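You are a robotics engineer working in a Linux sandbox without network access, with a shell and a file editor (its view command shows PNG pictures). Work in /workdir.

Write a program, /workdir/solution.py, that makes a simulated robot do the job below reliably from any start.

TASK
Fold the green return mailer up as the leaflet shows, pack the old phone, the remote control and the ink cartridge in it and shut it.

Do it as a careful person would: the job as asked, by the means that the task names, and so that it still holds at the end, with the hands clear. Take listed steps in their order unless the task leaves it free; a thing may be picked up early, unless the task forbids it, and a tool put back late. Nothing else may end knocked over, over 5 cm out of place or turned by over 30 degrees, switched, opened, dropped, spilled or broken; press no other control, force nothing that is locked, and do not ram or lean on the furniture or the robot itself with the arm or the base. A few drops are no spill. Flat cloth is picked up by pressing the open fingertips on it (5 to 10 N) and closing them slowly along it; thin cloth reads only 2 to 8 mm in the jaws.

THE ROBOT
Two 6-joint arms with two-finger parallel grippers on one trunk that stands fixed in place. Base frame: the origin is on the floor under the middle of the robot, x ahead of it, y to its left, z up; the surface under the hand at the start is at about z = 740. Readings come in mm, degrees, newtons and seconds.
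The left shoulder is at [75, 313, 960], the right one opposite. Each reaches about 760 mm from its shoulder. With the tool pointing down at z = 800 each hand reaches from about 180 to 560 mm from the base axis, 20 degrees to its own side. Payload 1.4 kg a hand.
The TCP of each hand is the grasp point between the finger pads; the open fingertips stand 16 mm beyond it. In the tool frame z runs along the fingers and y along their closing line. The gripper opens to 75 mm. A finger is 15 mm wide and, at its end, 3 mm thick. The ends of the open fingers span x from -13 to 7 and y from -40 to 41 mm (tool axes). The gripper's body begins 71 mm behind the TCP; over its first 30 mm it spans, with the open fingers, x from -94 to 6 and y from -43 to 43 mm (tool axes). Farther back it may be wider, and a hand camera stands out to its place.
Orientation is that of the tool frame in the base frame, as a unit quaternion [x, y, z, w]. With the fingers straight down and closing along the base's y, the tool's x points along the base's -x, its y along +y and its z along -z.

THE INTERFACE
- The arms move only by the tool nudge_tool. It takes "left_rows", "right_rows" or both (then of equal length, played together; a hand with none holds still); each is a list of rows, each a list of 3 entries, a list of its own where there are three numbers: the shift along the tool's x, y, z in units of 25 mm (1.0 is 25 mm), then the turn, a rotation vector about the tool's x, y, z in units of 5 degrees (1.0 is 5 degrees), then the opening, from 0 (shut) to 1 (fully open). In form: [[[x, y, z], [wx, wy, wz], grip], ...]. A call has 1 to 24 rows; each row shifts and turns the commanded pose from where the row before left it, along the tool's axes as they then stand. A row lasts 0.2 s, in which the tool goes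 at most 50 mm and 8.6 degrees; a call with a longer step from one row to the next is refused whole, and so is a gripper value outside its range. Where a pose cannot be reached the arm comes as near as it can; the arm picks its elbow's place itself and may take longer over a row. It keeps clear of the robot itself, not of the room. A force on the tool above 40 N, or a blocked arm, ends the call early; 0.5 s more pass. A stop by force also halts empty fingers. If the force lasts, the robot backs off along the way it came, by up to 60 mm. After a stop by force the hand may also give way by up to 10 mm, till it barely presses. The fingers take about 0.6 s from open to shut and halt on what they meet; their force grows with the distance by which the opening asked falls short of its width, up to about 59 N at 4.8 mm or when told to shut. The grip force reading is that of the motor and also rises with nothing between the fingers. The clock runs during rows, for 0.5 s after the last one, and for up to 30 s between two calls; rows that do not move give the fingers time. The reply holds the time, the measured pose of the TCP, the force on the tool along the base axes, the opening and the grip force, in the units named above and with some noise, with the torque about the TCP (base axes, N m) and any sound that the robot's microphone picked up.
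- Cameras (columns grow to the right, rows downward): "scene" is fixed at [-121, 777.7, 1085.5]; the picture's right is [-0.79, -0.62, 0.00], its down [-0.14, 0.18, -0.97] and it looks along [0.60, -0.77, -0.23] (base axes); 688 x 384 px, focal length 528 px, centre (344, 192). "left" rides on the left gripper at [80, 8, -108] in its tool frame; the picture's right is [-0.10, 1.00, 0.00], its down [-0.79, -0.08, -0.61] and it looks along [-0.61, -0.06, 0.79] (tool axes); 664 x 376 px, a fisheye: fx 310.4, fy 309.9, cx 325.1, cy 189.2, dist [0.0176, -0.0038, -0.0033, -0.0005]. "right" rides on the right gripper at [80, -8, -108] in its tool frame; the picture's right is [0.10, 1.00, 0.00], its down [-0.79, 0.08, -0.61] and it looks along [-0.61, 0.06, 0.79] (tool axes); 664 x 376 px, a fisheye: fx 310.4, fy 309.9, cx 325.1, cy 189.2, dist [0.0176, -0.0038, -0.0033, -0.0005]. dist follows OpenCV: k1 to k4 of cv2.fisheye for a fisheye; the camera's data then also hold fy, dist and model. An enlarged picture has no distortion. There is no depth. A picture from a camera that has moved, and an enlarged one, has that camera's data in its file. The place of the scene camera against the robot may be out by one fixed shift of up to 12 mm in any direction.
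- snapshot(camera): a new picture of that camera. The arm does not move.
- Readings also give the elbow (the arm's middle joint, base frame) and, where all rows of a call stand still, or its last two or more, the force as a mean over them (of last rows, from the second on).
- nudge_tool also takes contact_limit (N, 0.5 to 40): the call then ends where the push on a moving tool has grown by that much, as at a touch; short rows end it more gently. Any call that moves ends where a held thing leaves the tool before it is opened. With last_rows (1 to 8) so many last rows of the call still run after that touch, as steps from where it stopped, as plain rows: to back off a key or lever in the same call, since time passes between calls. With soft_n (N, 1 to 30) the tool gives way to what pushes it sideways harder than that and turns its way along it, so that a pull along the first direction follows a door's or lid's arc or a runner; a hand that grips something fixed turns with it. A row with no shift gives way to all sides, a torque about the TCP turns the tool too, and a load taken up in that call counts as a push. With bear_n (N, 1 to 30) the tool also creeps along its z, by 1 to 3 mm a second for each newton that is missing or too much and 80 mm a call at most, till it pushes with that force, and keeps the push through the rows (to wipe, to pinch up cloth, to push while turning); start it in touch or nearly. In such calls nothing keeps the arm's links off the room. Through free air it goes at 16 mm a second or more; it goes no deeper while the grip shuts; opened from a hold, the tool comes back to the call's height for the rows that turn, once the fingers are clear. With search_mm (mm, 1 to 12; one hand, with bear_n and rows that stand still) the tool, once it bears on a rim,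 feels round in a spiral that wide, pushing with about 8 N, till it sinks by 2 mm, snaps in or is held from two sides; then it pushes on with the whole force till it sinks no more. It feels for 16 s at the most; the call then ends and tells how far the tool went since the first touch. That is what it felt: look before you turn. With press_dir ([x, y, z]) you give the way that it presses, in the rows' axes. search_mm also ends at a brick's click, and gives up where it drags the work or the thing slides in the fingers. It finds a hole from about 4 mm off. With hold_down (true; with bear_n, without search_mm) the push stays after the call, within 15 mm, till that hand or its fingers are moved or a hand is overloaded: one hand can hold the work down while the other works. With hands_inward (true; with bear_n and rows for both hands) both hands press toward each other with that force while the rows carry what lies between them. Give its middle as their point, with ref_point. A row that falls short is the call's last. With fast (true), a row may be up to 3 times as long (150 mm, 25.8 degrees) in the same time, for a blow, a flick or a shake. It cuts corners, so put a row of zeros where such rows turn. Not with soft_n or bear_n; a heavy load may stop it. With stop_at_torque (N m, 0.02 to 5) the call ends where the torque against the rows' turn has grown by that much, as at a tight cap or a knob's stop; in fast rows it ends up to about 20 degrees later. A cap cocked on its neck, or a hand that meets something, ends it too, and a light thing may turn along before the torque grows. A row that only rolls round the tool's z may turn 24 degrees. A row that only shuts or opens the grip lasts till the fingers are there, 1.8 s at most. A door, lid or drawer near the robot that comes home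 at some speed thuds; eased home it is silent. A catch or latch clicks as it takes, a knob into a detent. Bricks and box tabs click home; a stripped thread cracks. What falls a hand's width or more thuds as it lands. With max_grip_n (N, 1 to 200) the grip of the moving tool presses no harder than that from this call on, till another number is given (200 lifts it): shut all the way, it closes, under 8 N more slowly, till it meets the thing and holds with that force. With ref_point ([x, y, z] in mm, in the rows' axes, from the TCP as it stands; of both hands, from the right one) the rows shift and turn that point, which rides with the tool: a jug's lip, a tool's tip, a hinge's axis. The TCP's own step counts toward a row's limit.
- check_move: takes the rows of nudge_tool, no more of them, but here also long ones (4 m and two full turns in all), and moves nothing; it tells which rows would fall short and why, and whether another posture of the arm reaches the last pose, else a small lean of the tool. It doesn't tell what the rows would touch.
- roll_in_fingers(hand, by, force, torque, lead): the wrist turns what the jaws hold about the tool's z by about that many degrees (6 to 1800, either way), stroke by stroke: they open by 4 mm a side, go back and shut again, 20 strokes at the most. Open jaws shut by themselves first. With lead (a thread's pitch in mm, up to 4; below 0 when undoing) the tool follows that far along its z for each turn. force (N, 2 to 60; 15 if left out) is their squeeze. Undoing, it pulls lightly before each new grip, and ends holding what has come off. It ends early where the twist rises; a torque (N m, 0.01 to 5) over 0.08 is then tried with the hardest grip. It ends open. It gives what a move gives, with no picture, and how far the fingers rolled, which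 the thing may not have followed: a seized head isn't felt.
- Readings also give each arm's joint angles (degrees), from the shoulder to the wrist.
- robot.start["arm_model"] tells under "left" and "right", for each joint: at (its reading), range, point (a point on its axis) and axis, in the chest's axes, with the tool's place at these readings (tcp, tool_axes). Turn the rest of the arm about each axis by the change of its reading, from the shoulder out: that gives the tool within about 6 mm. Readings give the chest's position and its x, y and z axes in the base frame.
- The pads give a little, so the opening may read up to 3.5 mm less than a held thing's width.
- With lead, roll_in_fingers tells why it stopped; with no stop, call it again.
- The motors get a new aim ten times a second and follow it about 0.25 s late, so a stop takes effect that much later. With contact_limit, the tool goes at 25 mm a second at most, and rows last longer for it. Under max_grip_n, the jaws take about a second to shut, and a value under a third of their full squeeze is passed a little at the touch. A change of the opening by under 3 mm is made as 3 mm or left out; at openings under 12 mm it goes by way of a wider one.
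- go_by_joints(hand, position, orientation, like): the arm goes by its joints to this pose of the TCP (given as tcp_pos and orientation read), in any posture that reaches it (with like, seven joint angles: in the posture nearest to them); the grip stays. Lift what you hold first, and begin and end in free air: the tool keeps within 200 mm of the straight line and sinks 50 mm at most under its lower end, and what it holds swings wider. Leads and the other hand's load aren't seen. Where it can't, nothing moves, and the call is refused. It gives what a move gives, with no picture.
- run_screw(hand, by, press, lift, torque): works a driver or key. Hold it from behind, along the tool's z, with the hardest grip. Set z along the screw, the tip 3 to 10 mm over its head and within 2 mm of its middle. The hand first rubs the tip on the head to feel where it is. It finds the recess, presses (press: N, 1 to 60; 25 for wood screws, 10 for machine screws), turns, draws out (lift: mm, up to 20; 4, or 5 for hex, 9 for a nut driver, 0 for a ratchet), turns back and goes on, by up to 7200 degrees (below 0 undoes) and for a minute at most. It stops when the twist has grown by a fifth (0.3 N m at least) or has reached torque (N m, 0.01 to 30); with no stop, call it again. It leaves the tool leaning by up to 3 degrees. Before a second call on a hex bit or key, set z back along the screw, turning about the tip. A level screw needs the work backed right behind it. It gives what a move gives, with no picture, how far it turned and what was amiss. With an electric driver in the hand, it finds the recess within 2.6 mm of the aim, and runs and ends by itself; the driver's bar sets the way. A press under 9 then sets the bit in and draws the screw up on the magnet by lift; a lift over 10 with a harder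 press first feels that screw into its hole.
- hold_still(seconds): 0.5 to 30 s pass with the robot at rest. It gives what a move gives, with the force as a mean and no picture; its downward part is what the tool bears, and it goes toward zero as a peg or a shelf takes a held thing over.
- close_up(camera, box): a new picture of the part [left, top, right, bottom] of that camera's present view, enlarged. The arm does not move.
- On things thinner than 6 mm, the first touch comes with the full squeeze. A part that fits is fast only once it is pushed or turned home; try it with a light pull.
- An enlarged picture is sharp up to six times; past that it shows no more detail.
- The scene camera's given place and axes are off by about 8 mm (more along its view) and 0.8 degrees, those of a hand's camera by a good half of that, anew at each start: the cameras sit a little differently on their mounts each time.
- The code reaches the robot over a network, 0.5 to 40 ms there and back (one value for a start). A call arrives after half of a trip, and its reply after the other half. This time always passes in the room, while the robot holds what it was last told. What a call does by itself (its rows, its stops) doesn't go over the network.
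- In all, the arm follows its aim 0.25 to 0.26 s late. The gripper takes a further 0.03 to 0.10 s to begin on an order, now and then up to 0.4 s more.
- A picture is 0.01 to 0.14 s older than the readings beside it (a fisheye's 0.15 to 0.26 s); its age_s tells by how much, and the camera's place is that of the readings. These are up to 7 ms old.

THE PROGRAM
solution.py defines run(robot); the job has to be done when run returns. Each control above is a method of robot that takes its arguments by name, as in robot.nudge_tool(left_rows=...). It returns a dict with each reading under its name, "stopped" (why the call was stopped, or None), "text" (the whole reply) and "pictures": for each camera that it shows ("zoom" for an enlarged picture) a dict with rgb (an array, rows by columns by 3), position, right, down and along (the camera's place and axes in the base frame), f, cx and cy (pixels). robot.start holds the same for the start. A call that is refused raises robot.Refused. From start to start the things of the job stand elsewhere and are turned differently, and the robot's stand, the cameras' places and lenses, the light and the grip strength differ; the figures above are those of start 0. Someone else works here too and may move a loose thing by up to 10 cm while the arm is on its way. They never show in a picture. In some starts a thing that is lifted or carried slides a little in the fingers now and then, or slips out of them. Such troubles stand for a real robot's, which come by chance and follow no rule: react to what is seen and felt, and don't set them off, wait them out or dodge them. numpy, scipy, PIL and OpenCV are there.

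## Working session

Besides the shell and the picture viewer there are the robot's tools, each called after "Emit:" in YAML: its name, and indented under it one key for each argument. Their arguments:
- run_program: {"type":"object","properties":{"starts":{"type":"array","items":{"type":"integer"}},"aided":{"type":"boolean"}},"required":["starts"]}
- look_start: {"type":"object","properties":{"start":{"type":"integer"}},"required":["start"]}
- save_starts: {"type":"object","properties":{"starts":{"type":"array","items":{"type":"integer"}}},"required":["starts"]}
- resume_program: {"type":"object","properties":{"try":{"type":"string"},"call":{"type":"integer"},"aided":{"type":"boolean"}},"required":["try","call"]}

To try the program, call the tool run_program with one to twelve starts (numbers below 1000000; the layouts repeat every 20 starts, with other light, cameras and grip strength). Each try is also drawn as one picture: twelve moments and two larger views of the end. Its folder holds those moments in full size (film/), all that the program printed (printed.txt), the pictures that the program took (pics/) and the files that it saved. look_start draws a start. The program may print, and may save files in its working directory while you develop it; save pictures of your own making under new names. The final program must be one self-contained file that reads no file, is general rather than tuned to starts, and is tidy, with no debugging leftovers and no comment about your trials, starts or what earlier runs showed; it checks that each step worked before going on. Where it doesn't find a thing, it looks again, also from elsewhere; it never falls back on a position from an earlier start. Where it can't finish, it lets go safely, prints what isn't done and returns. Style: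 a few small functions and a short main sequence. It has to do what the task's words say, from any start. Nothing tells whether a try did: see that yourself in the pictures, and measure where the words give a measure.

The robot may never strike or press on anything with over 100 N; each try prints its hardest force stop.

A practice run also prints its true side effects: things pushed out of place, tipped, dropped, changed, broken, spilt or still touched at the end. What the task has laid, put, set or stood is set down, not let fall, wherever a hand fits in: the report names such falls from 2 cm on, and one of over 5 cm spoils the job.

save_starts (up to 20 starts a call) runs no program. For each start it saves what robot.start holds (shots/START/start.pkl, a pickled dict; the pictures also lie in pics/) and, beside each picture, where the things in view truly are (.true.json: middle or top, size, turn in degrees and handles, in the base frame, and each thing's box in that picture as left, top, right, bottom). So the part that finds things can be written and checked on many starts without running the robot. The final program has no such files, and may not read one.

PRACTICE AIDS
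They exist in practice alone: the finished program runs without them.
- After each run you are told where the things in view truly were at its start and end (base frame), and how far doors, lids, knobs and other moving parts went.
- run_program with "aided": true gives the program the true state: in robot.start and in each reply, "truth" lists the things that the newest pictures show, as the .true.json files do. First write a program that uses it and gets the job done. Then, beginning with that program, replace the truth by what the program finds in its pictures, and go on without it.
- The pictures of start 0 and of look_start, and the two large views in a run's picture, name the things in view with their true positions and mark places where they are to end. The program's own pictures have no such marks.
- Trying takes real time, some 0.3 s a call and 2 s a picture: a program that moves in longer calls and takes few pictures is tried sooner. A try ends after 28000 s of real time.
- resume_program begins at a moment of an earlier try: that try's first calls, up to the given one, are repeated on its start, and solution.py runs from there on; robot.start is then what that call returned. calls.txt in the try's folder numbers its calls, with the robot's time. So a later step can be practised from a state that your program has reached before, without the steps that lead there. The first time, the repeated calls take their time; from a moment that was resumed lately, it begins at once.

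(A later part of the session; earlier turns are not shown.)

```bash
cd /workdir && cat geo.py arm.py
```

```text
import itertools
import re

import cv2
import numpy as np
from scipy.spatial.transform import Rotation

# ---------------------------------------------------------------- geometry

X, Y, Z = np.eye(3)
DOWN = np.diag([-1.0, 1.0, -1.0])
TABLE = 740.0
HANDS = ("left", "right")
SIDE = {"left": 1, "right": -1}


class Failed(Exception):
    """A step did not work and cannot be put right."""


def check(condition, trouble):
    if not condition:
        raise Failed(trouble)


def unit(v):
    v = np.asarray(v, float)
    return v / np.linalg.norm(v)


def rot(axis, degrees):
    return cv2.Rodrigues(unit(axis) * np.radians(degrees))[0]


def rotvec(R):
    return np.degrees(Rotation.from_matrix(R).as_rotvec())


def frame(R=np.eye(3), p=(0, 0, 0)):
    T = np.eye(4)
    T[:3, :3], T[:3, 3] = R, p
    return T


def inv(T):
    return frame(T[:3, :3].T, -T[:3, :3].T @ T[:3, 3])


def apply(T, points):
    return np.asarray(points, float) @ T[:3, :3].T + T[:3, 3]


def hinge(point, axis, degrees):
    R = rot(axis, degrees)
    return frame(R, point - R @ np.asarray(point, float))


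def twist(x):
    return frame(Rotation.from_rotvec(np.radians(x[3:6])).as_matrix(), x[:3])


def gap(A, B):
    """Shift and turn that lead from pose A to pose B, in the outer frame."""
    return np.r_[B[:3, 3] - A[:3, 3], rotvec(B[:3, :3] @ A[:3, :3].T)]


def blend(A, B, t):
    d = gap(A, B) * t
    return frame(twist(d)[:3, :3] @ A[:3, :3], A[:3, 3] + d[:3])


def planar(x, y, yaw, z=TABLE):
    return frame(rot(Z, yaw), (x, y, z))


def heading(T):
    return np.degrees(np.arctan2(T[1, 0], T[0, 0]))


def square(axes):
    u, _, vt = np.linalg.svd(np.array(axes, float).T)
    return u @ vt


def minimise(misses, x, soft, rounds):
    """Gauss-Newton that discounts misses beyond `soft`: the best x, its misses and its covariance."""
    x = np.array(x, float)
    for _ in range(rounds):
        r = misses(x)
        J = np.array([(misses(x + d) - r) / 0.01 for d in 0.01 * np.eye(len(x))]).T
        for _ in range(4):
            weighted = J.T / (1 + (r / soft) ** 2)
            step = -np.linalg.solve(weighted @ J, weighted @ r)
            x, r = x + step, r + J @ step
    return x, misses(x), np.linalg.inv(weighted @ J)

from geo import *
# -------------------------------------------------------------------- arms

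JOINTS = [0, 1, 3, 4, 5, 6]
FRICTION = np.array([0.37, 0.3, 0.83, 0.6, 0.65, 0.6])  # degrees that an unloaded joint trails its aim
LOAD_FRICTION = np.array([0, 0.72, 0, 1.2, 0, 0])
STIFFNESS = np.array([80, 80, 80, 10, 10, 10]) * 1000 * np.radians(1) ** 2  # N mm for a degree of lag and of turn
TIP = 16.0


class Arm:
    """Kinematics of one arm, with the errors of its joints and of its camera's mount."""

    def __init__(self, start, name):
        model, chest = start["arm_model"][name], np.array(start["chest position"])
        self.name = name
        self.home = np.array(model["at"])[JOINTS]
        self.range = np.array(model["range"])[JOINTS]
        self.points = np.array(model["point"])[JOINTS] + chest
        self.axes = np.array([unit(model["axis"][j]) for j in JOINTS])
        self.cross = [np.cross(np.eye(3), a) for a in self.axes]
        self.tool = frame(square(model["tool_axes"]), model["tcp"] + chest)
        self.q = self.home
        self.read(start)
        self.given_mount = inv(self.fk(self.q)) @ camera_pose(start["pictures"][name])
        self.set_errors(np.zeros(18))
        self.grip, self.pusher, self.trim, self.clear = 1.0, TIP * Z, np.eye(4), None
        self.relax()
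        self.command = self.sent = self.fk(self.q)

    def set_errors(self, errors):
        self.errors = errors
        self.offset, self.shift, self.sag = errors[:6], errors[6:9], errors[9:12]
        self.mount = frame(twist(errors[12:])[:3, :3] @ self.given_mount[:3, :3],
                           self.given_mount[:3, 3] + errors[12:15])

    def read(self, reply):
        pose = frame(Rotation.from_quat(reply[self.name + "_orientation"]).as_matrix(),
                     reply[self.name + "_tcp_pos"])
        self.q = self.ik(pose, np.array(reply[self.name + "_joint angles"])[JOINTS], -5)[0]
        self.width = reply[self.name + "_gripper_width"]
        self.force = np.array(reply[self.name + "_ft_force"])

    def relax(self):
        """Aim at the present posture, without any push."""
        self.aim, self.lead, self.push = self.q, np.zeros(6), np.zeros(3)

    def chain(self, q):
        R, p, points, axes = np.eye(3), np.zeros(3), [], []
        for point, axis, K, t in zip(self.points, self.axes, self.cross, np.radians(q - self.home)):
            points.append(R @ point + p)
            axes.append(R @ axis)
            R = R @ (np.eye(3) + np.sin(t) * K + (1 - np.cos(t)) * K @ K)
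            p = points[-1] - R @ point
        return frame(R, p) @ self.tool, np.array(points), np.array(axes)

    def fk(self, q):
        return self.chain(q)[0]

    def jacobian(self, q):
        T, points, axes = self.chain(q)
        return T, np.vstack([np.radians(np.cross(axes, T[:3, 3] - points).T), axes.T])

    def ik(self, pose, q, margin=0.0):
        weight = np.array([1, 1, 1, 3, 3, 3.0])
        for _ in range(40):
            T, J = self.jacobian(q)
            miss, J = gap(T, pose) * weight, J * weight[:, None]
            if np.linalg.norm(miss) < 0.03:
                break
            step = np.linalg.solve(J.T @ J + 0.02 * np.eye(6), J.T @ miss)
            q = np.clip(q + step * min(1, 20 / np.abs(step).max()),
                        self.range[:, 0] + margin, self.range[:, 1] - margin)
        return q, np.linalg.norm(miss)

    def load(self, q):
        """Each joint's lever on the hand's weight, in units of 300 mm."""
        T, points, axes = self.chain(q)
        return (np.cross(apply(T, (-38, 0, -110)) - points, -Z / 300) * axes).sum(1)

    def friction(self, q):
        return FRICTION + LOAD_FRICTION * np.abs(self.load(q))

    def bend(self, q):
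        """True joint angles less the read ones."""
        return self.offset + np.r_[0, self.sag, 0, 0] * self.load(q)

    def true(self, q):
        return frame(p=self.shift) @ self.fk(q + self.bend(q))

    def solve(self, pose, q):
        """Joint readings at which the tool truly stands at the pose, and by how much it misses."""
        miss = 0
        for _ in range(2):
            bend = self.bend(q)
            q, miss = self.ik(frame(p=-self.shift) @ pose, q + bend, -4)
            q = q - bend
        kept = np.clip(q, self.range[:, 0] + 2.5, self.range[:, 1] - 2.5)
        return kept, miss + 4 * np.abs(kept - q).sum()

    @property
    def pose(self):
        return self.true(self.q)

    @property
    def goal(self):
        return self.true(self.aim)

    def order(self, aim, lead, grip):
        """The next pose to command on the way to the given joint aim, with the opening."""
        T, J = self.jacobian(aim)
        effort = np.r_[self.push, np.radians(np.cross(T[:3, :3] @ self.pusher, self.push))] @ J
        target = self.fk(aim + lead + effort / STIFFNESS)
        step = gap(self.command, target)
        part = min(1, 44 / (np.linalg.norm(step[:3]) + 1e-9), 8.3 / (np.linalg.norm(step[3:]) + 1e-9))
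        self.command = blend(self.command, target, part)
        self.aim, self.lead, self.grip, self.arrived = aim, lead, grip, part == 1
        return self.command.copy(), float(grip)

    def rows(self, orders):
        """Orders as rows of the robot's tools."""
        steps = [gap(np.eye(4), inv(a) @ b) for a, (b, _) in zip([self.sent] + [pose for pose, _ in orders], orders)]
        return [[(d[:3] / 25).tolist(), (d[3:] / 5).tolist(), grip] for d, (_, grip) in zip(steps, orders)]

    def lead_for(self, aim):
        """The lead that overcomes each joint's friction on the way to the aim."""
        friction = self.friction(aim)
        return np.clip(self.lead + 8 * (aim - self.aim), -friction, friction)


def camera_pose(picture):
    return frame(square([picture["right"], picture["down"], picture["along"]]), picture["position"])


def steps(start, poses, speed):
    """Poses at most `speed` mm apart along a path through the given ones."""
    path = []
    for pose in poses:
        d = gap(start, pose)
        n = int(np.ceil(max(np.linalg.norm(d[:3]) / speed, np.linalg.norm(d[3:]) / min(7, speed / 2), 1e-6)))
        path += [blend(start, pose, (i + 1) / n) for i in range(n)]
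        start = pose
    return path


class Rig:
    """The robot: moves in true poses, and keeps what is known of the mailer."""

    def __init__(self, robot):
        self.robot = robot
        self.arms = {name: Arm(robot.start, name) for name in HANDS}
        self.heard = []
        self.box, self.angle, self.latched, self.edge = planar(340, 0, 0), {}, set(), None

    def __getitem__(self, name):
        return self.arms[name]

    def rehearse(self, orders):
        """Rows for the orders, shifted a little where they come too near the trunk, and what still falls short."""
        for _ in range(7):
            rows = {name + "_rows": self[name].rows(poses) for name, poses in orders.items()}
            if not any(np.abs(row[:2]).max() > 0.001 for hand in rows.values() for row in hand):
                return rows, None
            short = re.findall(r"(left|right) hand would fall short: row ([\d, ]+) \((.*)", self.robot.check_move(**rows)["text"])
            for name, numbers, why in short:
                for number in re.findall(r"\d+", numbers):
                    orders[name][int(number) - 1][0][0, 3] += 3
            if not any("robot's body" in why for _, _, why in short):
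                break
        return rows, short

    def send(self, orders, **options):
        """Carry out orders; if a change in the grip ends them early, tell at which."""
        for first in range(0, len(next(iter(orders.values()))), 24):
            part = {name: poses[first:first + 24] for name, poses in orders.items()}
            rows, trouble = self.rehearse(part)
            if not trouble:
                self.reply = self.robot.nudge_tool(**rows, **options)
                self.heard += [str(self.reply[key]) for key in self.reply if "sound" in key or "hear" in key]
                trouble = self.reply["stopped"] or [self.reply[key] for key in self.reply if "out of reach" in key]
                for name, arm in self.arms.items():
                    arm.read(self.reply)
                    arm.sent = arm.fk(arm.q) if trouble else part[name][-1][0] if name in part else arm.sent
            if trouble:
                for arm in self.arms.values():
                    arm.command = arm.sent
                if "held thing left" in trouble:
                    return first + int(re.search(r"row (\d+)", self.reply["text"])[1]) - 1
                for name in orders:
                    self[name].relax()
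                raise Failed("a move was cut short: %s" % (trouble,))

    def play(self, paths, grips, pushes):
        """Play paths of equal length, one pose to a row, while the pushes change evenly to the given ones."""
        plans, rows, stages = {name: [] for name in paths}, {name: [] for name in paths}, []
        pushes = {name: pushes.get(name, self[name].push) for name in paths}
        for name, path in paths.items():
            q = self[name].aim
            for pose in path:
                q, miss = self[name].solve(pose, q)
                if miss > 8:
                    raise Failed("the %s hand cannot reach %s" % (name, pose[:3, 3].round()))
                plans[name].append(q)
        for done, aims in enumerate(zip(*plans.values())):
            for name, push in pushes.items():
                self[name].push = self[name].push + (push - self[name].push) / (len(plans[name]) - done)
            leads = [self[name].lead_for(aim) for name, aim in zip(plans, aims)]
            while not stages or stages[-1] < done or not all(self[name].arrived for name in plans):
                stages.append(done)
                for name, aim, lead in zip(plans, aims, leads):
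                    rows[name].append(self[name].order(aim, lead, grips.get(name, self[name].grip)))
        at = self.send(rows)
        if at is not None:
            for name, plan in plans.items():
                self[name].aim = plan[stages[at]]
            self.hold(1)
            self.play({name: path[stages[at]:] for name, path in paths.items()}, grips, pushes)

    def move(self, speed=25, grips={}, pushes={}, **ways):
        """Move one hand or both, each to a pose or through a list of poses; both arrive together."""
        paths = {name: steps(self[name].goal, way if isinstance(way, list) else [way], speed)
                 for name, way in ways.items()}
        count = max(map(len, paths.values()))
        for name, path in paths.items():
            path = [self[name].goal] + path
            at = np.arange(1, count + 1) * (len(path) - 1) / count
            paths[name] = [blend(path[min(int(t), len(path) - 2)], path[min(int(t), len(path) - 2) + 1],
                                 t - min(int(t), len(path) - 2)) for t in at]
        self.play(paths, grips, pushes)

    def bear(self, **pushes):
        """Change the forces with which hands push, where they are."""
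        self.move(pushes=pushes, **{name: [self[name].goal] * 3 for name in pushes})

    def hold(self, count=1, **grips):
        """Stand still for some rows, with new openings if any are given."""
        if self.send({name: [arm.order(arm.aim, arm.lead, grips.get(name, arm.grip)) for _ in range(count)]
                      for name, arm in self.arms.items()}) is not None:
            self.hold(count)

    def squeeze(self, name, force, grip=0):
        """Shut the fingers on what lies between them with that force."""
        arm = self[name]
        self.send({name: [arm.order(arm.aim, arm.lead, grip) for _ in range(4)]}, max_grip_n=force)

    def settle(self, *names, within=0.8, tries=5):
        """In free air: work each joint up to its aim."""
        before = {name: np.inf for name in names}
        self.hold(1)
        for _ in range(tries):
            rows = {}
            for name in names:
                arm = self[name]
                off = gap(arm.pose, arm.goal)
                if np.linalg.norm(off[:3]) > within or np.linalg.norm(off[3:]) > within:
                    miss, friction = arm.aim - arm.q, arm.friction(arm.q)
                    stuck = np.abs(arm.q - before[name]) < 0.02
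                    lead = np.where(miss * arm.lead > 0, arm.lead + miss + 0.15 * stuck * friction * np.sign(miss),
                                    0.85 * friction * np.sign(miss))
                    lead = np.clip(np.where(np.abs(miss) > 0.06 + 0.1 * (np.arange(6) > 2), lead, arm.lead), -3, 3)
                    rows[name], before[name] = [arm.order(arm.aim, lead, arm.grip) for _ in range(3)], arm.q
            if not rows:
                return
            self.send(rows)

    def anchor(self, name):
        """In free air: command the aim outright, since stops and opening a grip shift the commanded pose."""
        arm = self[name]
        arm.command = arm.sent = arm.fk(arm.aim)
        arm.lead, arm.push = np.zeros(6), np.zeros(3)
        arm.read(self.robot.go_by_joints(hand=name, position=arm.command[:3, 3].tolist(),
                                         orientation=Rotation.from_matrix(arm.command[:3, :3]).as_quat().tolist(),
                                         like=np.insert(arm.aim, 2, 0).tolist()))

    def look(self, name):
        """A picture of a hand's camera, with the joint readings that belong to it."""
        picture = self.robot.snapshot(camera=name)["pictures"][name]
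        arm = self[name]
        picture["hand"] = name
        picture["q"] = arm.ik(camera_pose(picture) @ inv(arm.given_mount), arm.q, -5)[0]
        picture["into"], picture["clear"] = arm.trim @ inv(self.camera(picture)), arm.clear
        return picture

    def camera(self, picture):
        arm = self[picture["hand"]]
        return arm.true(picture["q"]) @ arm.mount
```

```bash
cd /workdir && cat eye.py card.py moves.py
```

```text
from arm import *
# ------------------------------------------------------------------ cameras

def project(picture, points):
    """Pixels of points that are given in the camera's frame."""
    centre = (picture["cx"] - 0.5, picture["cy"] - 0.5)
    if picture.get("model") != "fisheye":
        return points[..., :2] / np.maximum(points[..., 2:], 1e-3) * picture["f"] + centre
    r = np.maximum(np.hypot(points[..., 0], points[..., 1]), 1e-9)
    t = np.minimum(np.arctan2(r, points[..., 2]), 1.6)
    scale = t * np.polyval([*picture["dist"][::-1], 1], t * t) / r
    return points[..., :2] * scale[..., None] * (picture["f"], picture["fy"]) + centre


def rays(picture, pixels):
    """Unit rays of a hand camera's pixels, in the camera's frame."""
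    m = (np.asarray(pixels, float) + 0.5 - (picture["cx"], picture["cy"])) / (picture["f"], picture["fy"])
    r = t = np.maximum(np.linalg.norm(m, axis=-1), 1e-9)
    for _ in range(6):
        t = r / np.polyval([*picture["dist"][::-1], 1], t * t)
    return np.concatenate([m * (np.sin(t) / r)[..., None], np.cos(t)[..., None]], -1)


def sample(image, pixels):
    pixels = pixels.astype(np.float32)
    return cv2.remap(image, pixels[..., 0], pixels[..., 1], cv2.INTER_LINEAR)


def colours(picture):
    """How green and how wooden each pixel is, from 0 to 1, and its brightness against the table's."""
    if "colours" not in picture:
        rgb = cv2.GaussianBlur(picture["rgb"].astype(np.float32), (0, 0), 0.7) + 2
        tint, light = np.log(rgb[..., ::2] / rgb[..., 1:2]), rgb.mean(2)
        gripper = rgb[325:365, 260:400].mean((0, 1))
        wood = np.log(gripper[::2] / gripper[1]) + (0.15, -0.25)
        for _ in range(3):
            table = (np.linalg.norm(tint - wood, axis=2) < 0.14) & (light > np.percentile(light, 60))
            check(table.any(), "the camera sees no table")
            wood = np.median(tint[table], 0)
        red, blue = np.moveaxis(tint - wood, 2, 0)
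        picture["colours"] = np.dstack([np.clip((-0.27 - red) / 0.16, 0, 1) * (blue < 0.3),
                                        np.clip((0.19 - np.hypot(red, 0.8 * blue)) / 0.08, 0, 1),
                                        light / np.median(light[table])]).astype(np.float32)
    return picture["colours"]


# --------------------------------------------------------------- flat blank

CARD = 2.8
HALF_OUTLINE = [
    (-119, 0), (-120.5, 5.5), (-124.5, 9.5), (-129.7, 11), (-129.7, 95.3), (-127.4, 97), (-125.4, 122.8),
    (-111.4, 147), (-64, 147), (-60.1, 143), (-60.1, 97), (-57.5, 104), (-57.5, 172), (-53.2, 172.5),
    (-50.6, 249.3), (50.6, 249.3), (53.2, 172.5), (57.5, 172), (57.5, 104), (60.1, 97), (60.1, 143), (64, 147),
    (111.4, 147), (125.4, 122.8), (127.4, 97), (130.3, 94), (130.6, 88), (132.5, 88), (137.5, 105),
    (143.7, 116), (152.7, 127.4), (165.7, 139.8), (179, 150.7), (209.5, 150.7), (233.2, 87.6), (239.5, 87.4),
    (240.3, 82.4), (285.5, 82.4), (293, 80.8), (299.8, 76.4), (304.2, 69.8), (305.7, 62.4), (305.7, 0)]


def mirrored(half):
    return np.array(half + [(u, -v) for u, v in half[::-1] if v], float)


OUTLINE = mirrored(HALF_OUTLINE)


def along_edges(polygon, step):
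    """Points along a polygon's sides, with their outward normals."""
    sense = np.sign(cv2.contourArea(polygon.astype(np.float32), True))
    points, normals = [], []
    for a, b in zip(polygon, np.roll(polygon, -1, 0)):
        length = np.linalg.norm(b - a)
        if length >= 6:
            n, d = max(1, int((length - 3) / step)), (b - a) / length
            points += [(*(a + d * (1.5 + (i + 0.5) / n * (length - 3))), 0) for i in range(n)]
            normals += [(sense * d[1], -sense * d[0], 0)] * n
    return np.array(points), np.array(normals)


def fit_blank(picture, pose, spans=(30, 18, 10, 5, 3)):
    """Refine the flat blank's pose in the camera's frame on its outline: pose, covariance, edge count."""
    points, normals = along_edges(OUTLINE, 4)
    points = points + CARD * Z
    image, first = colours(picture), pose
    for span in spans:
        p = project(picture, apply(pose, points))
        along = project(picture, apply(pose, points + np.cross(Z, normals))) - p
        out = project(picture, apply(pose, points + normals)) - p
        n = along[:, ::-1] * (1, -1) / (np.linalg.norm(along, axis=1, keepdims=True) + 1e-9)
        n *= np.sign((n * out).sum(1, keepdims=True))
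        s = np.arange(-span - 6, span + 6.1, 0.5)
        strip, s = sample(image, p[:, None] + s[:, None] * n[:, None]), s[12:-12]

        def mean(channel, a, b):
            return np.mean([strip[:, 12 + d:12 + d + len(s), channel] for d in range(a, b + 1)], 0)

        drop = np.clip(mean(0, -3, -1) - mean(0, 1, 3), 0, 1)
        score = drop * (mean(0, -8, -2) * mean(1, 6, 12) > 0.4) * (1 - 0.5 * np.abs(s) / span)
        near = drop * (np.abs(s - s[score.argmax(1), None]) <= 1.5)
        seen = score.max(1) > 0.2
        if seen.sum() < 20:
            return pose, None, 0
        found = (p + n * ((near * s).sum(1) / (near.sum(1) + 1e-9))[:, None])[seen]

        def misses(x):
            moved = twist(x) @ pose
            return np.r_[((project(picture, apply(moved, points[seen])) - found) * n[seen]).sum(1),
                         gap(first, moved) / (60, 60, 60, 10, 10, 10)]

        x, left, spread = minimise(misses, np.zeros(6), max(0.5, span / 6), 2)
        pose = twist(x) @ pose
    return pose, spread, int((np.abs(left[:-6]) < 0.8).sum())


def never_dark(pictures):
    """Each pixel's greatest brightness, with green counted as bright: it is low on the hand's own fingers."""
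    return np.max([colours(p) @ np.float32([0.45, 0, 1]) for p in pictures], 0)


def finger_tips(pictures, arm):
    """Pixels of the two open fingertips."""
    light = never_dark(pictures)
    tips = []
    for x, y in project(pictures[0], apply(inv(arm.given_mount), FINGER_TIPS)):
        left, top = int(x) - 30, int(y) - 30
        patch = cv2.resize(light[top:top + 70, left:left + 60], None, fx=4, fy=4, interpolation=cv2.INTER_CUBIC)
        dark = patch < (np.percentile(patch, 5) + np.percentile(patch, 70)) / 2
        _, labels, stats, _ = cv2.connectedComponentsWithStats(dark.astype(np.uint8))
        rows, columns = np.nonzero(labels == 1 + stats[1:, cv2.CC_STAT_AREA].argmax())
        end = rows < rows.min() + 12
        tips.append((left + (columns[end].mean() + 0.5) / 4 - 0.5, top + rows.min() / 4 - 0.5))
    return np.array(tips)


FINGER_TIPS = np.array([(6, -39.4, TIP), (6, 39.4, TIP)])
ERROR_SIZE = np.array([0.7, 0.7, 0.7, 2, 2, 2, 3, 3, 2, 0.5, 0.5, 0.5, 3, 3, 3, 0.5, 0.5, 0.5])


def calibrate(rig, views, tips, box):
    """Fit both arms' errors and the blank's pose to views of the flat blank."""
    floor = np.diag([0.6, 0.6, 0.6, 0.15, 0.15, 0.15]) ** 2
    weights = [np.linalg.cholesky(np.linalg.inv(view["spread"] + floor)).T for view in views]

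    def misses(x):
        for i, name in enumerate(HANDS):
            rig[name].set_errors(x[3 + 18 * i:21 + 18 * i].copy())
        out = [x[3:] / np.tile(ERROR_SIZE, 2)]
        for view, weight in zip(views, weights):
            off = inv(rig.camera(view)) @ planar(*x[:3]) @ inv(view["blank"])
            out.append(weight @ gap(np.eye(4), off))
        for name, (picture, pixels) in tips.items():
            out.append((project(picture, apply(inv(rig[name].mount), FINGER_TIPS)) - pixels).ravel() / 0.4)
        return np.concatenate(out)

    x = np.r_[box[0, 3], box[1, 3], heading(box), rig["left"].errors, rig["right"].errors]
    x, left, _ = minimise(misses, minimise(misses, x, 30, 1)[0], 3, 2)
    return planar(*x[:3]), left

from eye import *
# ------------------------------------------------------ tracking the mailer

SIDE_PANELS = {
    "outer": ("base", 98.2, [(-57.5, 98.2), (-57.5, 171.4), (57.5, 171.4), (57.5, 98.2)]),
    "top": ("outer", 171.4, [(-54, 171.4), (-53.2, 178), (53.2, 178), (54, 171.4)]),
    "inner": ("top", 178, [(-53.2, 178), (-50.6, 249.3), (50.6, 249.3), (53.2, 178)]),
    "front ear": ("front", 95, [(-127.4, 95), (-125.4, 122.8), (-111.4, 147), (-62, 147), (-60.1, 95)]),
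    "back ear": ("back", 95, [(127.4, 95), (125.4, 122.8), (111.4, 147), (62, 147), (60.1, 95)]),
    "wing": ("lid", 87, [(132.5, 87), (137.5, 105), (152.7, 127.4), (179, 150.7), (209.5, 150.7), (233.2, 87)])}
MIDDLE_PANELS = {
    "base": (None, 0, [(-56.5, 98.2), (56.5, 98.2)]),
    "front": ("base", -56.5, [(-119, 0), (-124.5, 9.5), (-129.7, 11), (-129.7, 95.3), (-56.5, 95.3)]),
    "back": ("base", 56.5, [(56.5, 95.3), (129.6, 95.3)]),
    "lid": ("back", 129.6, [(129.6, 87.4), (239, 87.4)]),
    "tuck": ("lid", 239, [(239, 82.4), (285.5, 82.4), (299.8, 76.4), (305.7, 62.4)])}


def ring(corners, z=0.0):
    """Points along a polygon, so close together that a fisheye does not bend what lies between them."""
    corners = np.c_[corners, np.full(len(corners), z)]
    return np.vstack([np.linspace(a, b, 1 + int(np.linalg.norm(b - a) / 25), endpoint=False)
                      for a, b in zip(corners, np.roll(corners, -1, 0, ))])


def all_panels():
    """Each panel's parent, a point on its crease, the crease's direction and its outline in the flat blank."""
    panels = {part: (parent, np.array([u, 0, CARD / 2]), -Y if u >= 0 else Y, ring(mirrored(half)))
              for part, (parent, u, half) in MIDDLE_PANELS.items()}
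    for name, s in SIDE.items():
        for part, (parent, v, corners) in SIDE_PANELS.items():
            panels[name + " " + part] = (parent if parent in MIDDLE_PANELS else name + " " + parent,
                                         np.array([0, s * v, CARD / 2]), s * X, ring(np.array(corners) * (1, s)))
    return panels


PANELS = all_panels()
STOPS = {"outer": 91, "back": 92, "lid": 93}


def folded(box, angles):
    """The pose of each panel; a back wall's angle below 0 means that it lies flat and the base has rocked up."""
    back = angles.get("back", 0)
    poses, angles = {None: box @ hinge((56.5, 0, 0), Y, max(-back, 0))}, dict(angles, back=abs(back))
    for part, (parent, point, axis, _) in PANELS.items():
        poses[part] = poses[parent] @ hinge(point, axis, angles[part]) if angles.get(part) else poses[parent]
    return poses


def silhouette(picture, polygons):
    """The pixels that polygons in the base frame cover."""
    pixels = project(picture, apply(picture["into"], np.vstack(polygons)))
    pixels = np.round(np.clip(pixels, -2000, 2000) * 16).astype(np.int32)
    mask = np.zeros(picture["rgb"].shape[:2], np.uint8)
    for part in np.split(pixels, np.cumsum([len(p) for p in polygons])[:-1]):
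        cv2.fillPoly(mask, [part], 1, shift=4)
    return mask


def mailer_mask(picture, poses):
    """The pixels of the faces that the panels turn to the camera."""
    eye = inv(picture["into"])[:3, 3]
    return silhouette(picture, [apply(poses[part], outline + CARD * Z * ((eye - poses[part][:3, 3]) @ poses[part][:3, 2] > 0))
                                for part, (_, _, _, outline) in PANELS.items()])


def total(weights, mask):
    return cv2.mean(weights, mask)[0] * cv2.countNonZero(mask)


def climb(score, x, strides):
    """Better the score by steps along each number and along the way gone so far, with ever shorter strides."""
    x, best = np.array(x, float), score(x)
    for stride in strides:
        for _ in range(8):
            start = x
            for step in [*np.diag(stride * np.ones(len(x))), None]:
                for way in (x - start,) if step is None else (step, -step):
                    while (value := score(x + way)) > best:
                        x, best = x + way, value
            if x is start:
                break
    return x


def fit_mailer(pictures, box, angles, worked=(), anywhere=False):
    """The pose and the angles at which the mailer best covers what is green, and how well it does so."""
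    parts = list(angles)
    first = np.array([box[0, 3], box[1, 3], heading(box)] + [angles[part] for part in parts])
    doubt = np.array([part in worked for part in parts], float)
    stops = np.array([STOPS.get(part.split()[-1], 125) for part in parts])
    weights = []
    for picture in pictures:
        green, wood, light = cv2.split(colours(picture))
        weights.append(green - (1 - green) * np.maximum(wood, 0.4 * (light > 0.55)).astype(np.float32))

    def masks(x):
        poses = folded(planar(*x[:3]), dict(zip(parts, x[3:])))
        return [mailer_mask(picture, poses) for picture in pictures]

    def score(x):
        off = (x - first)[3:] ** 2
        cost = 0.5 * off / (1 + doubt * off / 300) + 100 * np.maximum(x[3:] - stops, 0)
        return sum(map(total, weights, masks(x))) - cost.sum()

    x = first
    if anywhere:
        shifts = np.arange(-160, 161, 40)
        x = max((x + np.r_[a, b, c, np.zeros(len(parts))] for a in shifts for b in shifts for c in (-25, 0, 25)), key=score)
        x = np.r_[climb(lambda y: score(np.r_[y, first[3:]]), x[:3], (16, 6)), first[3:]]
    free = np.eye(len(x))[[3 + parts.index(part) for part in worked]]
    for stride in (3, 1.5):
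        tried = itertools.product(*[range(-48 * (part == "back"), 110, 6 * len(worked)) for part in worked])
        x = max([x] + [x + (angle - free @ x) @ free for angle in tried if worked], key=score)
        x = climb(score, x, (stride, stride / 3))
    good = sum(total(np.maximum(w, 0), mask) for w, mask in zip(weights, masks(x)))
    bad = sum(total(np.maximum(-w, 0), mask) for w, mask in zip(weights, masks(x)))
    return planar(*x[:3]), dict(zip(parts, x[3:])), good / (good + bad + 1000)
from card import *
# --------------------------------------------------------------- basic moves


def other(name):
    return HANDS[name == "left"]


def tool(p, lean=0, toward=0, yaw=0, at=(0, 0, TIP)):
    """The hand with its point `at` on p, turned by yaw and leaning toward the heading `toward`."""
    R = rot(rot(Z, toward) @ Y, lean) @ rot(Z, yaw) @ DOWN
    return frame(R, np.array(p, float) - R @ np.array(at, float))


def standing(p, lean=0, toward=0, yaw=0):
    """The shut hand with the lowest corner of its fingertips at the height of p."""
    pose = tool(p, lean, toward, yaw)
    lowest = apply(pose, [(x, y, TIP) for x in (-5, 6) for y in (-2.5, 2.5)])[:, 2].min()
    return frame(p=(p[2] - lowest) * Z) @ pose


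def raised(pose, height):
    return frame(p=height * Z) @ pose


def aloft(pose):
    return raised(pose, max(0, TABLE + 150 - pose[2, 3]))


def approach(rig, grip, **poses):
    """Come to the poses from above."""
    rig.move(speed=40, grips={name: grip for name in poses},
             **{name: [aloft(blend(rig[name].goal, pose, 0.85)), pose] for name, pose in poses.items()})


def press(rig, force, **poses):
    approach(rig, 0, **{name: raised(p, 40) for name, p in poses.items()})
    set_down(rig, force, **poses)


def set_down(rig, force, **poses):
    """Set shut fingertips down from above and keep them bearing down."""
    rig.move(speed=12, **{name: raised(p, 6) for name, p in poses.items()})
    rig.settle(*poses, within=1.5, tries=2)
    rig.move(speed=4, **{name: raised(p, -0.5) for name, p in poses.items()})
    for share in (min(3, force), force):
        rig.bear(**{name: -share * Z for name in poses})


def lift(rig, height, *names):
    """Stop bearing down and rise."""
    for name in names:
        rig[name].push, rig[name].pusher = 0 * Z, TIP * Z
    rig.move(speed=15, **{name: raised(rig[name].goal, height) for name in names})


def pinch(rig, name, grasp, opening=0.5, force=200):
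    """Come along the fingers' length and take card between them."""
    approach(rig, opening, **{name: grasp @ frame(p=-60 * Z)})
    rig.settle(name, within=2, tries=2)
    rig.move(speed=12, **{name: grasp})
    rig.squeeze(name, force)
    check(rig[name].width > 1.2, "the fingers found no card")


def let_go(rig, name, back=85, wider=18):
    """Open a pinch, draw the fingers back along their length, but hardly toward the trunk, and park."""
    arm = rig[name]
    arm.relax()
    rig.hold(2)
    rig.hold(3, **{name: max(arm.grip, min(1, (arm.width + wider) / 75))})
    arm.relax()
    arm.pusher, away = TIP * Z, -arm.goal[:3, 2]
    away[0] = max(away[0], np.interp(arm.goal[0, 3], (330, 400), (0, -0.6)))
    rig.move(speed=20, **{name: frame(p=back * unit(away)) @ arm.goal})
    park(rig, name)


def lookout(rig, name):
    s = SIDE[name]
    return tool((320, np.clip(rig.box[1, 3], -120, 40) + s * 250, TABLE + 220), 20, s * 100, -s * 80)


def park(rig, *names):
    """Go up and aside, to where the hands' cameras see the mailer."""
    names = [name for name in names if np.abs(gap(rig[name].goal, lookout(rig, name))).max() > 25]
    for name in names:
        rig[name].push, rig[name].pusher = 0 * Z, TIP * Z
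    try:
        if names:
            rig.move(speed=40, **{name: aloft(rig[name].goal) for name in names})
            rig.move(speed=40, grips={name: 1 for name in names}, **{name: lookout(rig, name) for name in names})
    except Failed:
        for name in names:
            rig[name].aim = rig[name].solve(lookout(rig, name), rig[name].home)[0]
    for name in names:
        rig.anchor(name)


def track(rig, hands=HANDS, worked=()):
    """Look where the mailer is and how far its panels are folded."""
    park(rig, *hands)
    angles = {**{part: 0 for part in worked}, **rig.angle}
    for turn in (0, 25, -25):
        if turn:
            rig.move(speed=40, **{name: raised(lookout(rig, name), 30) @ frame(rot(Z, turn)) for name in hands})
        pictures = [rig.look(name) for name in hands]
        for anywhere in (False, True):
            box, angle, quality = fit_mailer(pictures, rig.box, angles, worked, anywhere)
            if quality > 0.88:
                rig.box, rig.angle = box, angle
                return
    raise Failed("the mailer is not to be seen as it should be")


def attempt(rig, what, done, step, *args, hands=HANDS, worked=()):
    """Repeat a step till it has worked, with a look at the mailer after each go."""
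    for _ in range(4):
        if done():
            return
        try:
            step(rig, *args)
        except (Failed, rig.robot.Refused) as trouble:
            print("%s: %s" % (what, trouble))
            back_off(rig, *sorted(hands, key=lambda name: name not in what))
        track(rig, hands, worked)
    check(done(), what)


def back_off(rig, *names):
    """After a mishap: let go of everything and draw back."""
    for name in names:
        arm = rig[name]
        for _ in range(3):
            try:
                if np.abs(gap(arm.pose, lookout(rig, name))).max() > 25:
                    let_go(rig, name, 70 * (arm.pose[2, 3] < TABLE + 230), 75)
                break
            except (Failed, rig.robot.Refused):
                arm.aim = arm.solve(frame(p=(15, 0, 20)) @ arm.pose, arm.q)[0]
                rig.anchor(name)
```

```bash
cd /workdir && cat table.py fold.py
```

```text
from moves import *
# ---------------------------------------------------- the table and the blank

HIGH_VIEWS = [((300, 220, 950), 0, 0, 0), ((350, 200, 940), 25, 180, 0), ((330, 70, 930), 15, 150, -20)]
LOW_VIEWS = [((290, 130, 900), 0, 0, 0), ((250, 120, 810), 25, 90, -20), ((400, 100, 820), 20, 0, -80),
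             ((330, 20, 830), 25, 150, -30), ((380, 130, 800), 15, -90, 30), ((260, 50, 850), 10, 180, -100),
             ((400, 130, 860), 30, 60, -60)]
CELL = 4
CELLS = np.dstack(np.meshgrid(np.arange(100, 900, CELL), np.arange(-600, 600, CELL), indexing="ij"))


def tour(rig, name, views):
    """Pictures of one hand from its lookout and from the given poses."""
    s, pictures = SIDE[name], [rig.look(name)]
    for (x, y, z), lean, toward, yaw in views:
        try:
            rig.move(speed=40, **{name: tool((x, s * y, z), lean, s * toward, s * yaw)})
        except Failed:
            continue
        rig.hold(1)
        pictures.append(rig.look(name))
    park(rig, name)
    return pictures


def survey(rig, views):
    """Calibrate both arms on pictures of the flat blank, and so find it; gives the pictures."""
    for _ in range(3):
        park(rig, *HANDS)
        tours = {name: tour(rig, name, views) for name in HANDS}
        pictures, good = tours["left"] + tours["right"], []
        for picture in pictures:
            box = fit_mailer([picture], rig.box, {}, anywhere=True)[0]
            picture["blank"], picture["spread"], picture["edges"] = fit_blank(picture, picture["into"] @ box)
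            if picture["edges"] > 80:
                good.append(picture)
                rig.box = box
        if len(good) > 0.7 * len(pictures):
            tips = {name: (tours[name][0], finger_tips(tours[name], rig[name])) for name in HANDS}
            for name in HANDS:
                rig[name].clear = cv2.erode(np.float32(never_dark(tours[name]) > 0.7), np.ones((9, 9)))
            rig.box, misses = calibrate(rig, good, tips, rig.box)
            if np.mean(np.abs(misses) > 5) < 0.03:
                for name, (picture, *_) in tours.items():
                    if picture["edges"] > 80:
                        rig[name].trim = picture["blank"] @ inv(rig.box) @ rig.camera(picture)
                return [dict(p, into=inv(rig.camera(p)), clear=rig[p["hand"]].clear) for p in pictures]
    raise Failed("the flat mailer was not found")


def from_above(pictures, height):
    """The mean colours that the pictures show on the cells of a level plane, and which cells are seen at all."""
    sums, counts = 0, 0
    for picture in pictures:
        points = apply(picture["into"], np.dstack([CELLS, np.full(CELLS.shape[:2], TABLE + height)]))
        pixels = project(picture, points)
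        seen = (sample(picture["clear"], pixels) > 0.99) & (points[..., 2] > 0)
        sums, counts = sums + sample(colours(picture), pixels) * seen[..., None], counts + seen
    return sums / np.maximum(counts, 1)[..., None], counts > 0


def footprint(box, margin):
    """The cells that the flat blank covers, with a margin."""
    corners = (apply(box, np.c_[OUTLINE, 0 * OUTLINE[:, 0]])[:, :2] - CELLS[0, 0]) / CELL
    outside = cv2.fillPoly(np.ones(CELLS.shape[:2], np.uint8), [np.round(corners[:, ::-1]).astype(np.int32)], 0)
    return cv2.distanceTransform(outside, cv2.DIST_L2, 3) * CELL <= margin


def plan(rig, pictures):
    """Note the table's left edge, and choose a free place for the blank in good reach of both hands."""
    top, seen = from_above(pictures, 0)
    wood = np.where(seen & ~footprint(rig.box, 8), top[..., 1], 1)
    x, y = CELLS[:, 0, 0], CELLS[0, :, 1]
    taken = (wood < 0.4) & (x > 285)[:, None]
    table = np.percentile(wood[(x > 280) & (x < 700)], 60, axis=0)
    rig.edge = y[np.cumsum((table - 0.85) * (y > 150)).argmax()]

    def cost(place):
        box = planar(*place, 0)
        room = footprint(box, 4)
        for spot in apply(box, [(u, s * v, 0) for u, v in ((0, 262), (85, 158)) for s in (1, -1)]):
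            room |= np.linalg.norm(CELLS - spot[:2], axis=2) < 22
        return (taken & room).sum() + ((place[0] - 348 + 0.1 * abs(place[1])) / 5) ** 2 + (place[1] / 20) ** 2

    return planar(*min(((a, b) for a in range(328, 357, 4) for b in range(-88, 41, 8)), key=cost), 0)


def drag(rig, goal):
    """Draw the flat blank to the goal by two fingertips on its side walls."""
    def tips(box):
        return {name: standing(apply(box, (25, s * 150, CARD)), yaw=-s * 70) for name, s in SIDE.items()}

    press(rig, 5, **tips(rig.box))
    end = {name: goal @ inv(rig.box) @ rig[name].pose for name in HANDS}
    way = {name: unit(end[name][:3, 3] - rig[name].pose[:3, 3]) for name in HANDS}
    rig.move(speed=8, pushes={name: -5 * Z + 2 * way[name] for name in HANDS},
             **{name: frame(p=3 * way[name]) @ end[name] for name in HANDS})
    rig.settle(*HANDS, within=2.5, tries=4)
    for name in HANDS:
        rig[name].relax()
    rig.hold(2)
    lift(rig, 60, *HANDS)
    rig.box = goal


def stands_at(rig, goal, within):
    off = gap(rig.box, goal)
    return np.linalg.norm(off[:2]) < within and abs(off[5]) < within / 3


def lay_out(rig):
    """Find the blank, bring it to a good place and calibrate the arms on it there."""
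    rig.move(speed=40, **{name: frame(p=min(0, 280 - rig[name].goal[0, 3]) * X) @ rig[name].goal for name in HANDS})
    goal = plan(rig, survey(rig, HIGH_VIEWS))
    attempt(rig, "bringing the blank into place", lambda: stands_at(rig, goal, 9), drag, goal)
    survey(rig, LOW_VIEWS)
from table import *
# ---------------------------------------------------------- creasing flaps


class Flap:
    """A flap of the blank and the hand that works it from its free edge; H lies in the crease, x outward."""

    def __init__(self, rig, name, part, crease, length, yaw, lean=10, tilt=0):
        self.rig, self.name, self.arm, self.part = rig, name, rig[name], part
        self.crease, self.length, self.yaw, self.lean, self.tilt = planar(*crease, 0), length, yaw, lean, tilt

    @property
    def H(self):
        return self.rig.box @ self.crease

    def tip(self, x, z, lean, y):
        """The hand with the fingertip that lies y toward the crease from its middle at (x, z)."""
        corner = (6, np.sign(self.yaw) * y, TIP)
        return self.H @ tool((x, 0, z), lean, 0, self.yaw, corner) @ hinge(corner, Y, -self.tilt)

    def pad(self, radius, angle, up=0):
        """The open hand with its outer pad, `up` above the tip, on a point of the flap."""
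        x, _, z = rot(Y, -angle) @ X * radius - up * rot(Y, self.lean) @ Z
        return self.tip(x, z, self.lean, -37.5)

    def go(self, speed, way, push=(0, 0, 0), angle=0):
        self.rig.move(speed=speed, pushes={self.name: self.H[:3, :3] @ rot(Y, -angle) @ push}, **{self.name: way})

    def prise(self, top, squeeze):
        """Lift the flat flap: one fingertip bears on the card by the crease while the other pad takes the edge."""
        rig, arm, name = self.rig, self.arm, self.name
        opening = min(75, self.length + 4)
        foot = self.length + 6 - opening

        def bear(angles, force, share):
            arm.pusher = np.array([6, np.sign(self.yaw) * share * arm.width / 2, TIP])
            self.go(8, [self.tip(foot, CARD - 0.5, 2.8 - a, arm.width / 2) for a in angles], -force * Z)

        above = self.tip(foot, CARD, 2.8, opening / 2)
        approach(rig, opening / 75, **{name: raised(above, 70)})
        self.go(12, raised(above, 6))
        rig.settle(name)
        bear([0, 0, 0], 4, 0)
        bear([0, 0, 0], 15, 0)
        rig.squeeze(name, 20, (opening - 12) / 75)
        foot += 4
        bear([0, 0, 0], 15, 0.7)
        rig.squeeze(name, squeeze, (opening - 28) / 75)
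        bear([2, 4, 6], 15, 1)
        bear(np.linspace(10, top, 6), 15, 1)
        check(arm.width > opening - 24, "the flap did not come up")
        self.go(4, raised(arm.goal, 3))
        rig.hold(3, **{name: 1})
        arm.pusher = TIP * Z
        self.go(20, raised(self.pad(self.length + 6, 0), 40))

    def start(self, top, squeeze):
        """Prise the flap up unless it stands open already."""
        if self.rig.angle.get(self.part, 0) < 20:
            self.prise(top, squeeze)
            self.rig.angle[self.part] = 12
        else:
            approach(self.rig, 1, **{self.name: raised(self.pad(self.length + 6, 0), 80)})

    def carry(self, start, top=70):
        """Put the outer pad behind the edge of the flap, which stands at `start` degrees, and carry it up."""
        up = min(self.length * np.sin(np.radians(start)) - 1, 27)
        self.go(12, frame(p=self.H[:3, 0] * 8) @ self.pad(self.length, start, up))
        self.go(4, self.pad(self.length, start, up), (-4, 0, 0))
        self.go(8, [self.pad(self.length, a, up) for a in np.linspace(min(start + 10, top), top, 5)], (-1.5, 0, 3), top)

    def angle(self):
        """How far the outer fingertip has pushed the flap over, when that is beyond upright."""
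        x, _, z = apply(inv(self.H) @ self.arm.pose, (6, -np.sign(self.yaw) * self.arm.width / 2, TIP))
        return np.degrees(np.arctan2(z - CARD / 2, x) + CARD / 2 / np.hypot(x, z)) % 360

    def overfold(self, top, seconds, force, rest):
        """Push the flap far past upright and keep it there, so that it springs back to upright."""
        self.carry(np.clip(self.rig.angle[self.part], 12, 70))
        aim, radius = top - 6, self.length - 12
        self.go(8, [self.pad(radius, angle) for angle in np.linspace(90, aim, 4)], force * Z, aim)
        for _ in range(5):
            self.rig.hold(1)
            short = top - self.angle()
            if short < 2:
                break
            aim += min(short, 10)
            self.go(8, self.pad(radius, aim), force * Z, aim)
        self.rig.robot.hold_still(seconds=seconds)
        self.rig.angle[self.part] = rest
        lift(self.rig, self.length + 10, self.name)


def pin(rig, name, u, v, lean, force, z=CARD):
    """Hold the mailer down with a hand that leans to its own side; v counts toward that side."""
    s = SIDE[name]
    press(rig, force, **{name: rig.box @ standing((u, s * v, z), lean, s * 90, 0)})


def near_hand(rig):
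    return HANDS[int(rig.box[1, 3] < 0)]


def front_wall(rig):
    name = near_hand(rig)
    flap = Flap(rig, name, "front", (-56.5, SIDE[name] * 45, 180), 73.2, SIDE[name] * 90, lean=4)
    flap.start(34, 13)
    pin(rig, other(name), 30, 45, 35, 19)
    flap.overfold(140, 25, 3.5, 83)
    lift(rig, 60, other(name))


def back_ear(rig, name):
    s = SIDE[name]
    flap = Flap(rig, name, name + " back ear", (82, s * 95, s * 90), 52, -s * 90,
                tilt=np.interp(-s * rig.box[1, 3], (30, 90), (15, 28)))
    flap.start(34, 8)
    pin(rig, other(name), 5, 50, 25, 17)
    flap.overfold(152, 3, 1.5, 89)
    lift(rig, 60, other(name))


def front_ear(rig, name):
    """Pinch an ear of the standing front wall and turn it far inward with the wrist."""
    s, part = SIDE[name], name + " front ear"
    wall = rig.box @ hinge((-56.5, 0, CARD / 2), Y, rig.angle["front"] - 90)
    crease = np.array([apply(inv(rig.box) @ wall, (-56.5, 0, 42))[0] + 2, s * 95, 42])

    def at(angle, turn=0):
        return rig.box @ hinge(crease, Z, -s * angle) @ tool(crease + s * 32 * Y, yaw=s * (90 - turn))

    pin(rig, other(name), 0, 135, 20, 15)
    approach(rig, 0.55, **{name: raised(at(0, 20), 50)})
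    rig.move(speed=12, **{name: at(0, 20)})
    rig.move(speed=4, grips={name: 0.1}, **{name: at(20)})
    rig.squeeze(name, 200)
    rig.move(speed=12, **{name: [at(angle) for angle in np.linspace(20, 150, 14)]})
    check(rig[name].width > 1.2, "the ear is not in the fingers")
    rig.robot.hold_still(seconds=12)
    rig.move(speed=12, **{name: [at(angle) for angle in np.linspace(150, 88, 7)]})
    rig.hold(2, **{name: 0.3})
    rig.angle[part] = 88
    lift(rig, 60, *HANDS)


def curl(rig, name):
    """Bend both creases of a side so far that its inner wall can be rolled over later."""
    s = SIDE[name]
    flap = Flap(rig, name, name + " inner", (0, s * 174.7, s * 90), 74.7, -s * 90)
    flap.start(38, 9)
    pin(rig, other(name), 0, 0, 20, 17)
    flap.carry(10, 65)
    flap.go(16, [flap.pad(flap.length, 45, 13), flap.pad(flap.length + 12, 25, 13)])
    flap.carry(22, 70)

    def on_inner_wall(outer, inner):
        x, _, z = rot(Y, -outer) @ X * 76.5 + rot(Y, -outer - inner) @ X * 50
        return flap.tip(x - 76.5, z, 15, -37.5)

    way = [on_inner_wall(*angles) for angles in ((5, 75), (15, 80), (30, 85), (45, 95))]
    for pose in way:
        flap.go(8, pose, (-2, 0, 0))
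    flap.go(16, [way[2], frame(p=rig.box[:3, 1] * s * 30) @ way[2]])
    rig.angle.update({name + " outer": 26, name + " inner": 32})
    lift(rig, 60, *HANDS)


def crease_flaps(rig):
    def beyond(part, angle):
        return lambda: rig.angle.get(part, 0) > angle

    attempt(rig, "folding the front wall", beyond("front", 72), front_wall, worked=["front"])
    for ear, step in (("back ear", back_ear), ("front ear", front_ear)):
        for name in HANDS:
            part = name + " " + ear
            attempt(rig, "folding the " + part, beyond(part, 68), step, name, worked=[part] * (step is back_ear))
    for name in HANDS:
        attempt(rig, "curling the %s side" % name, beyond(name + " outer", 12), curl, name,
                worked=[name + " outer", name + " inner"])
```

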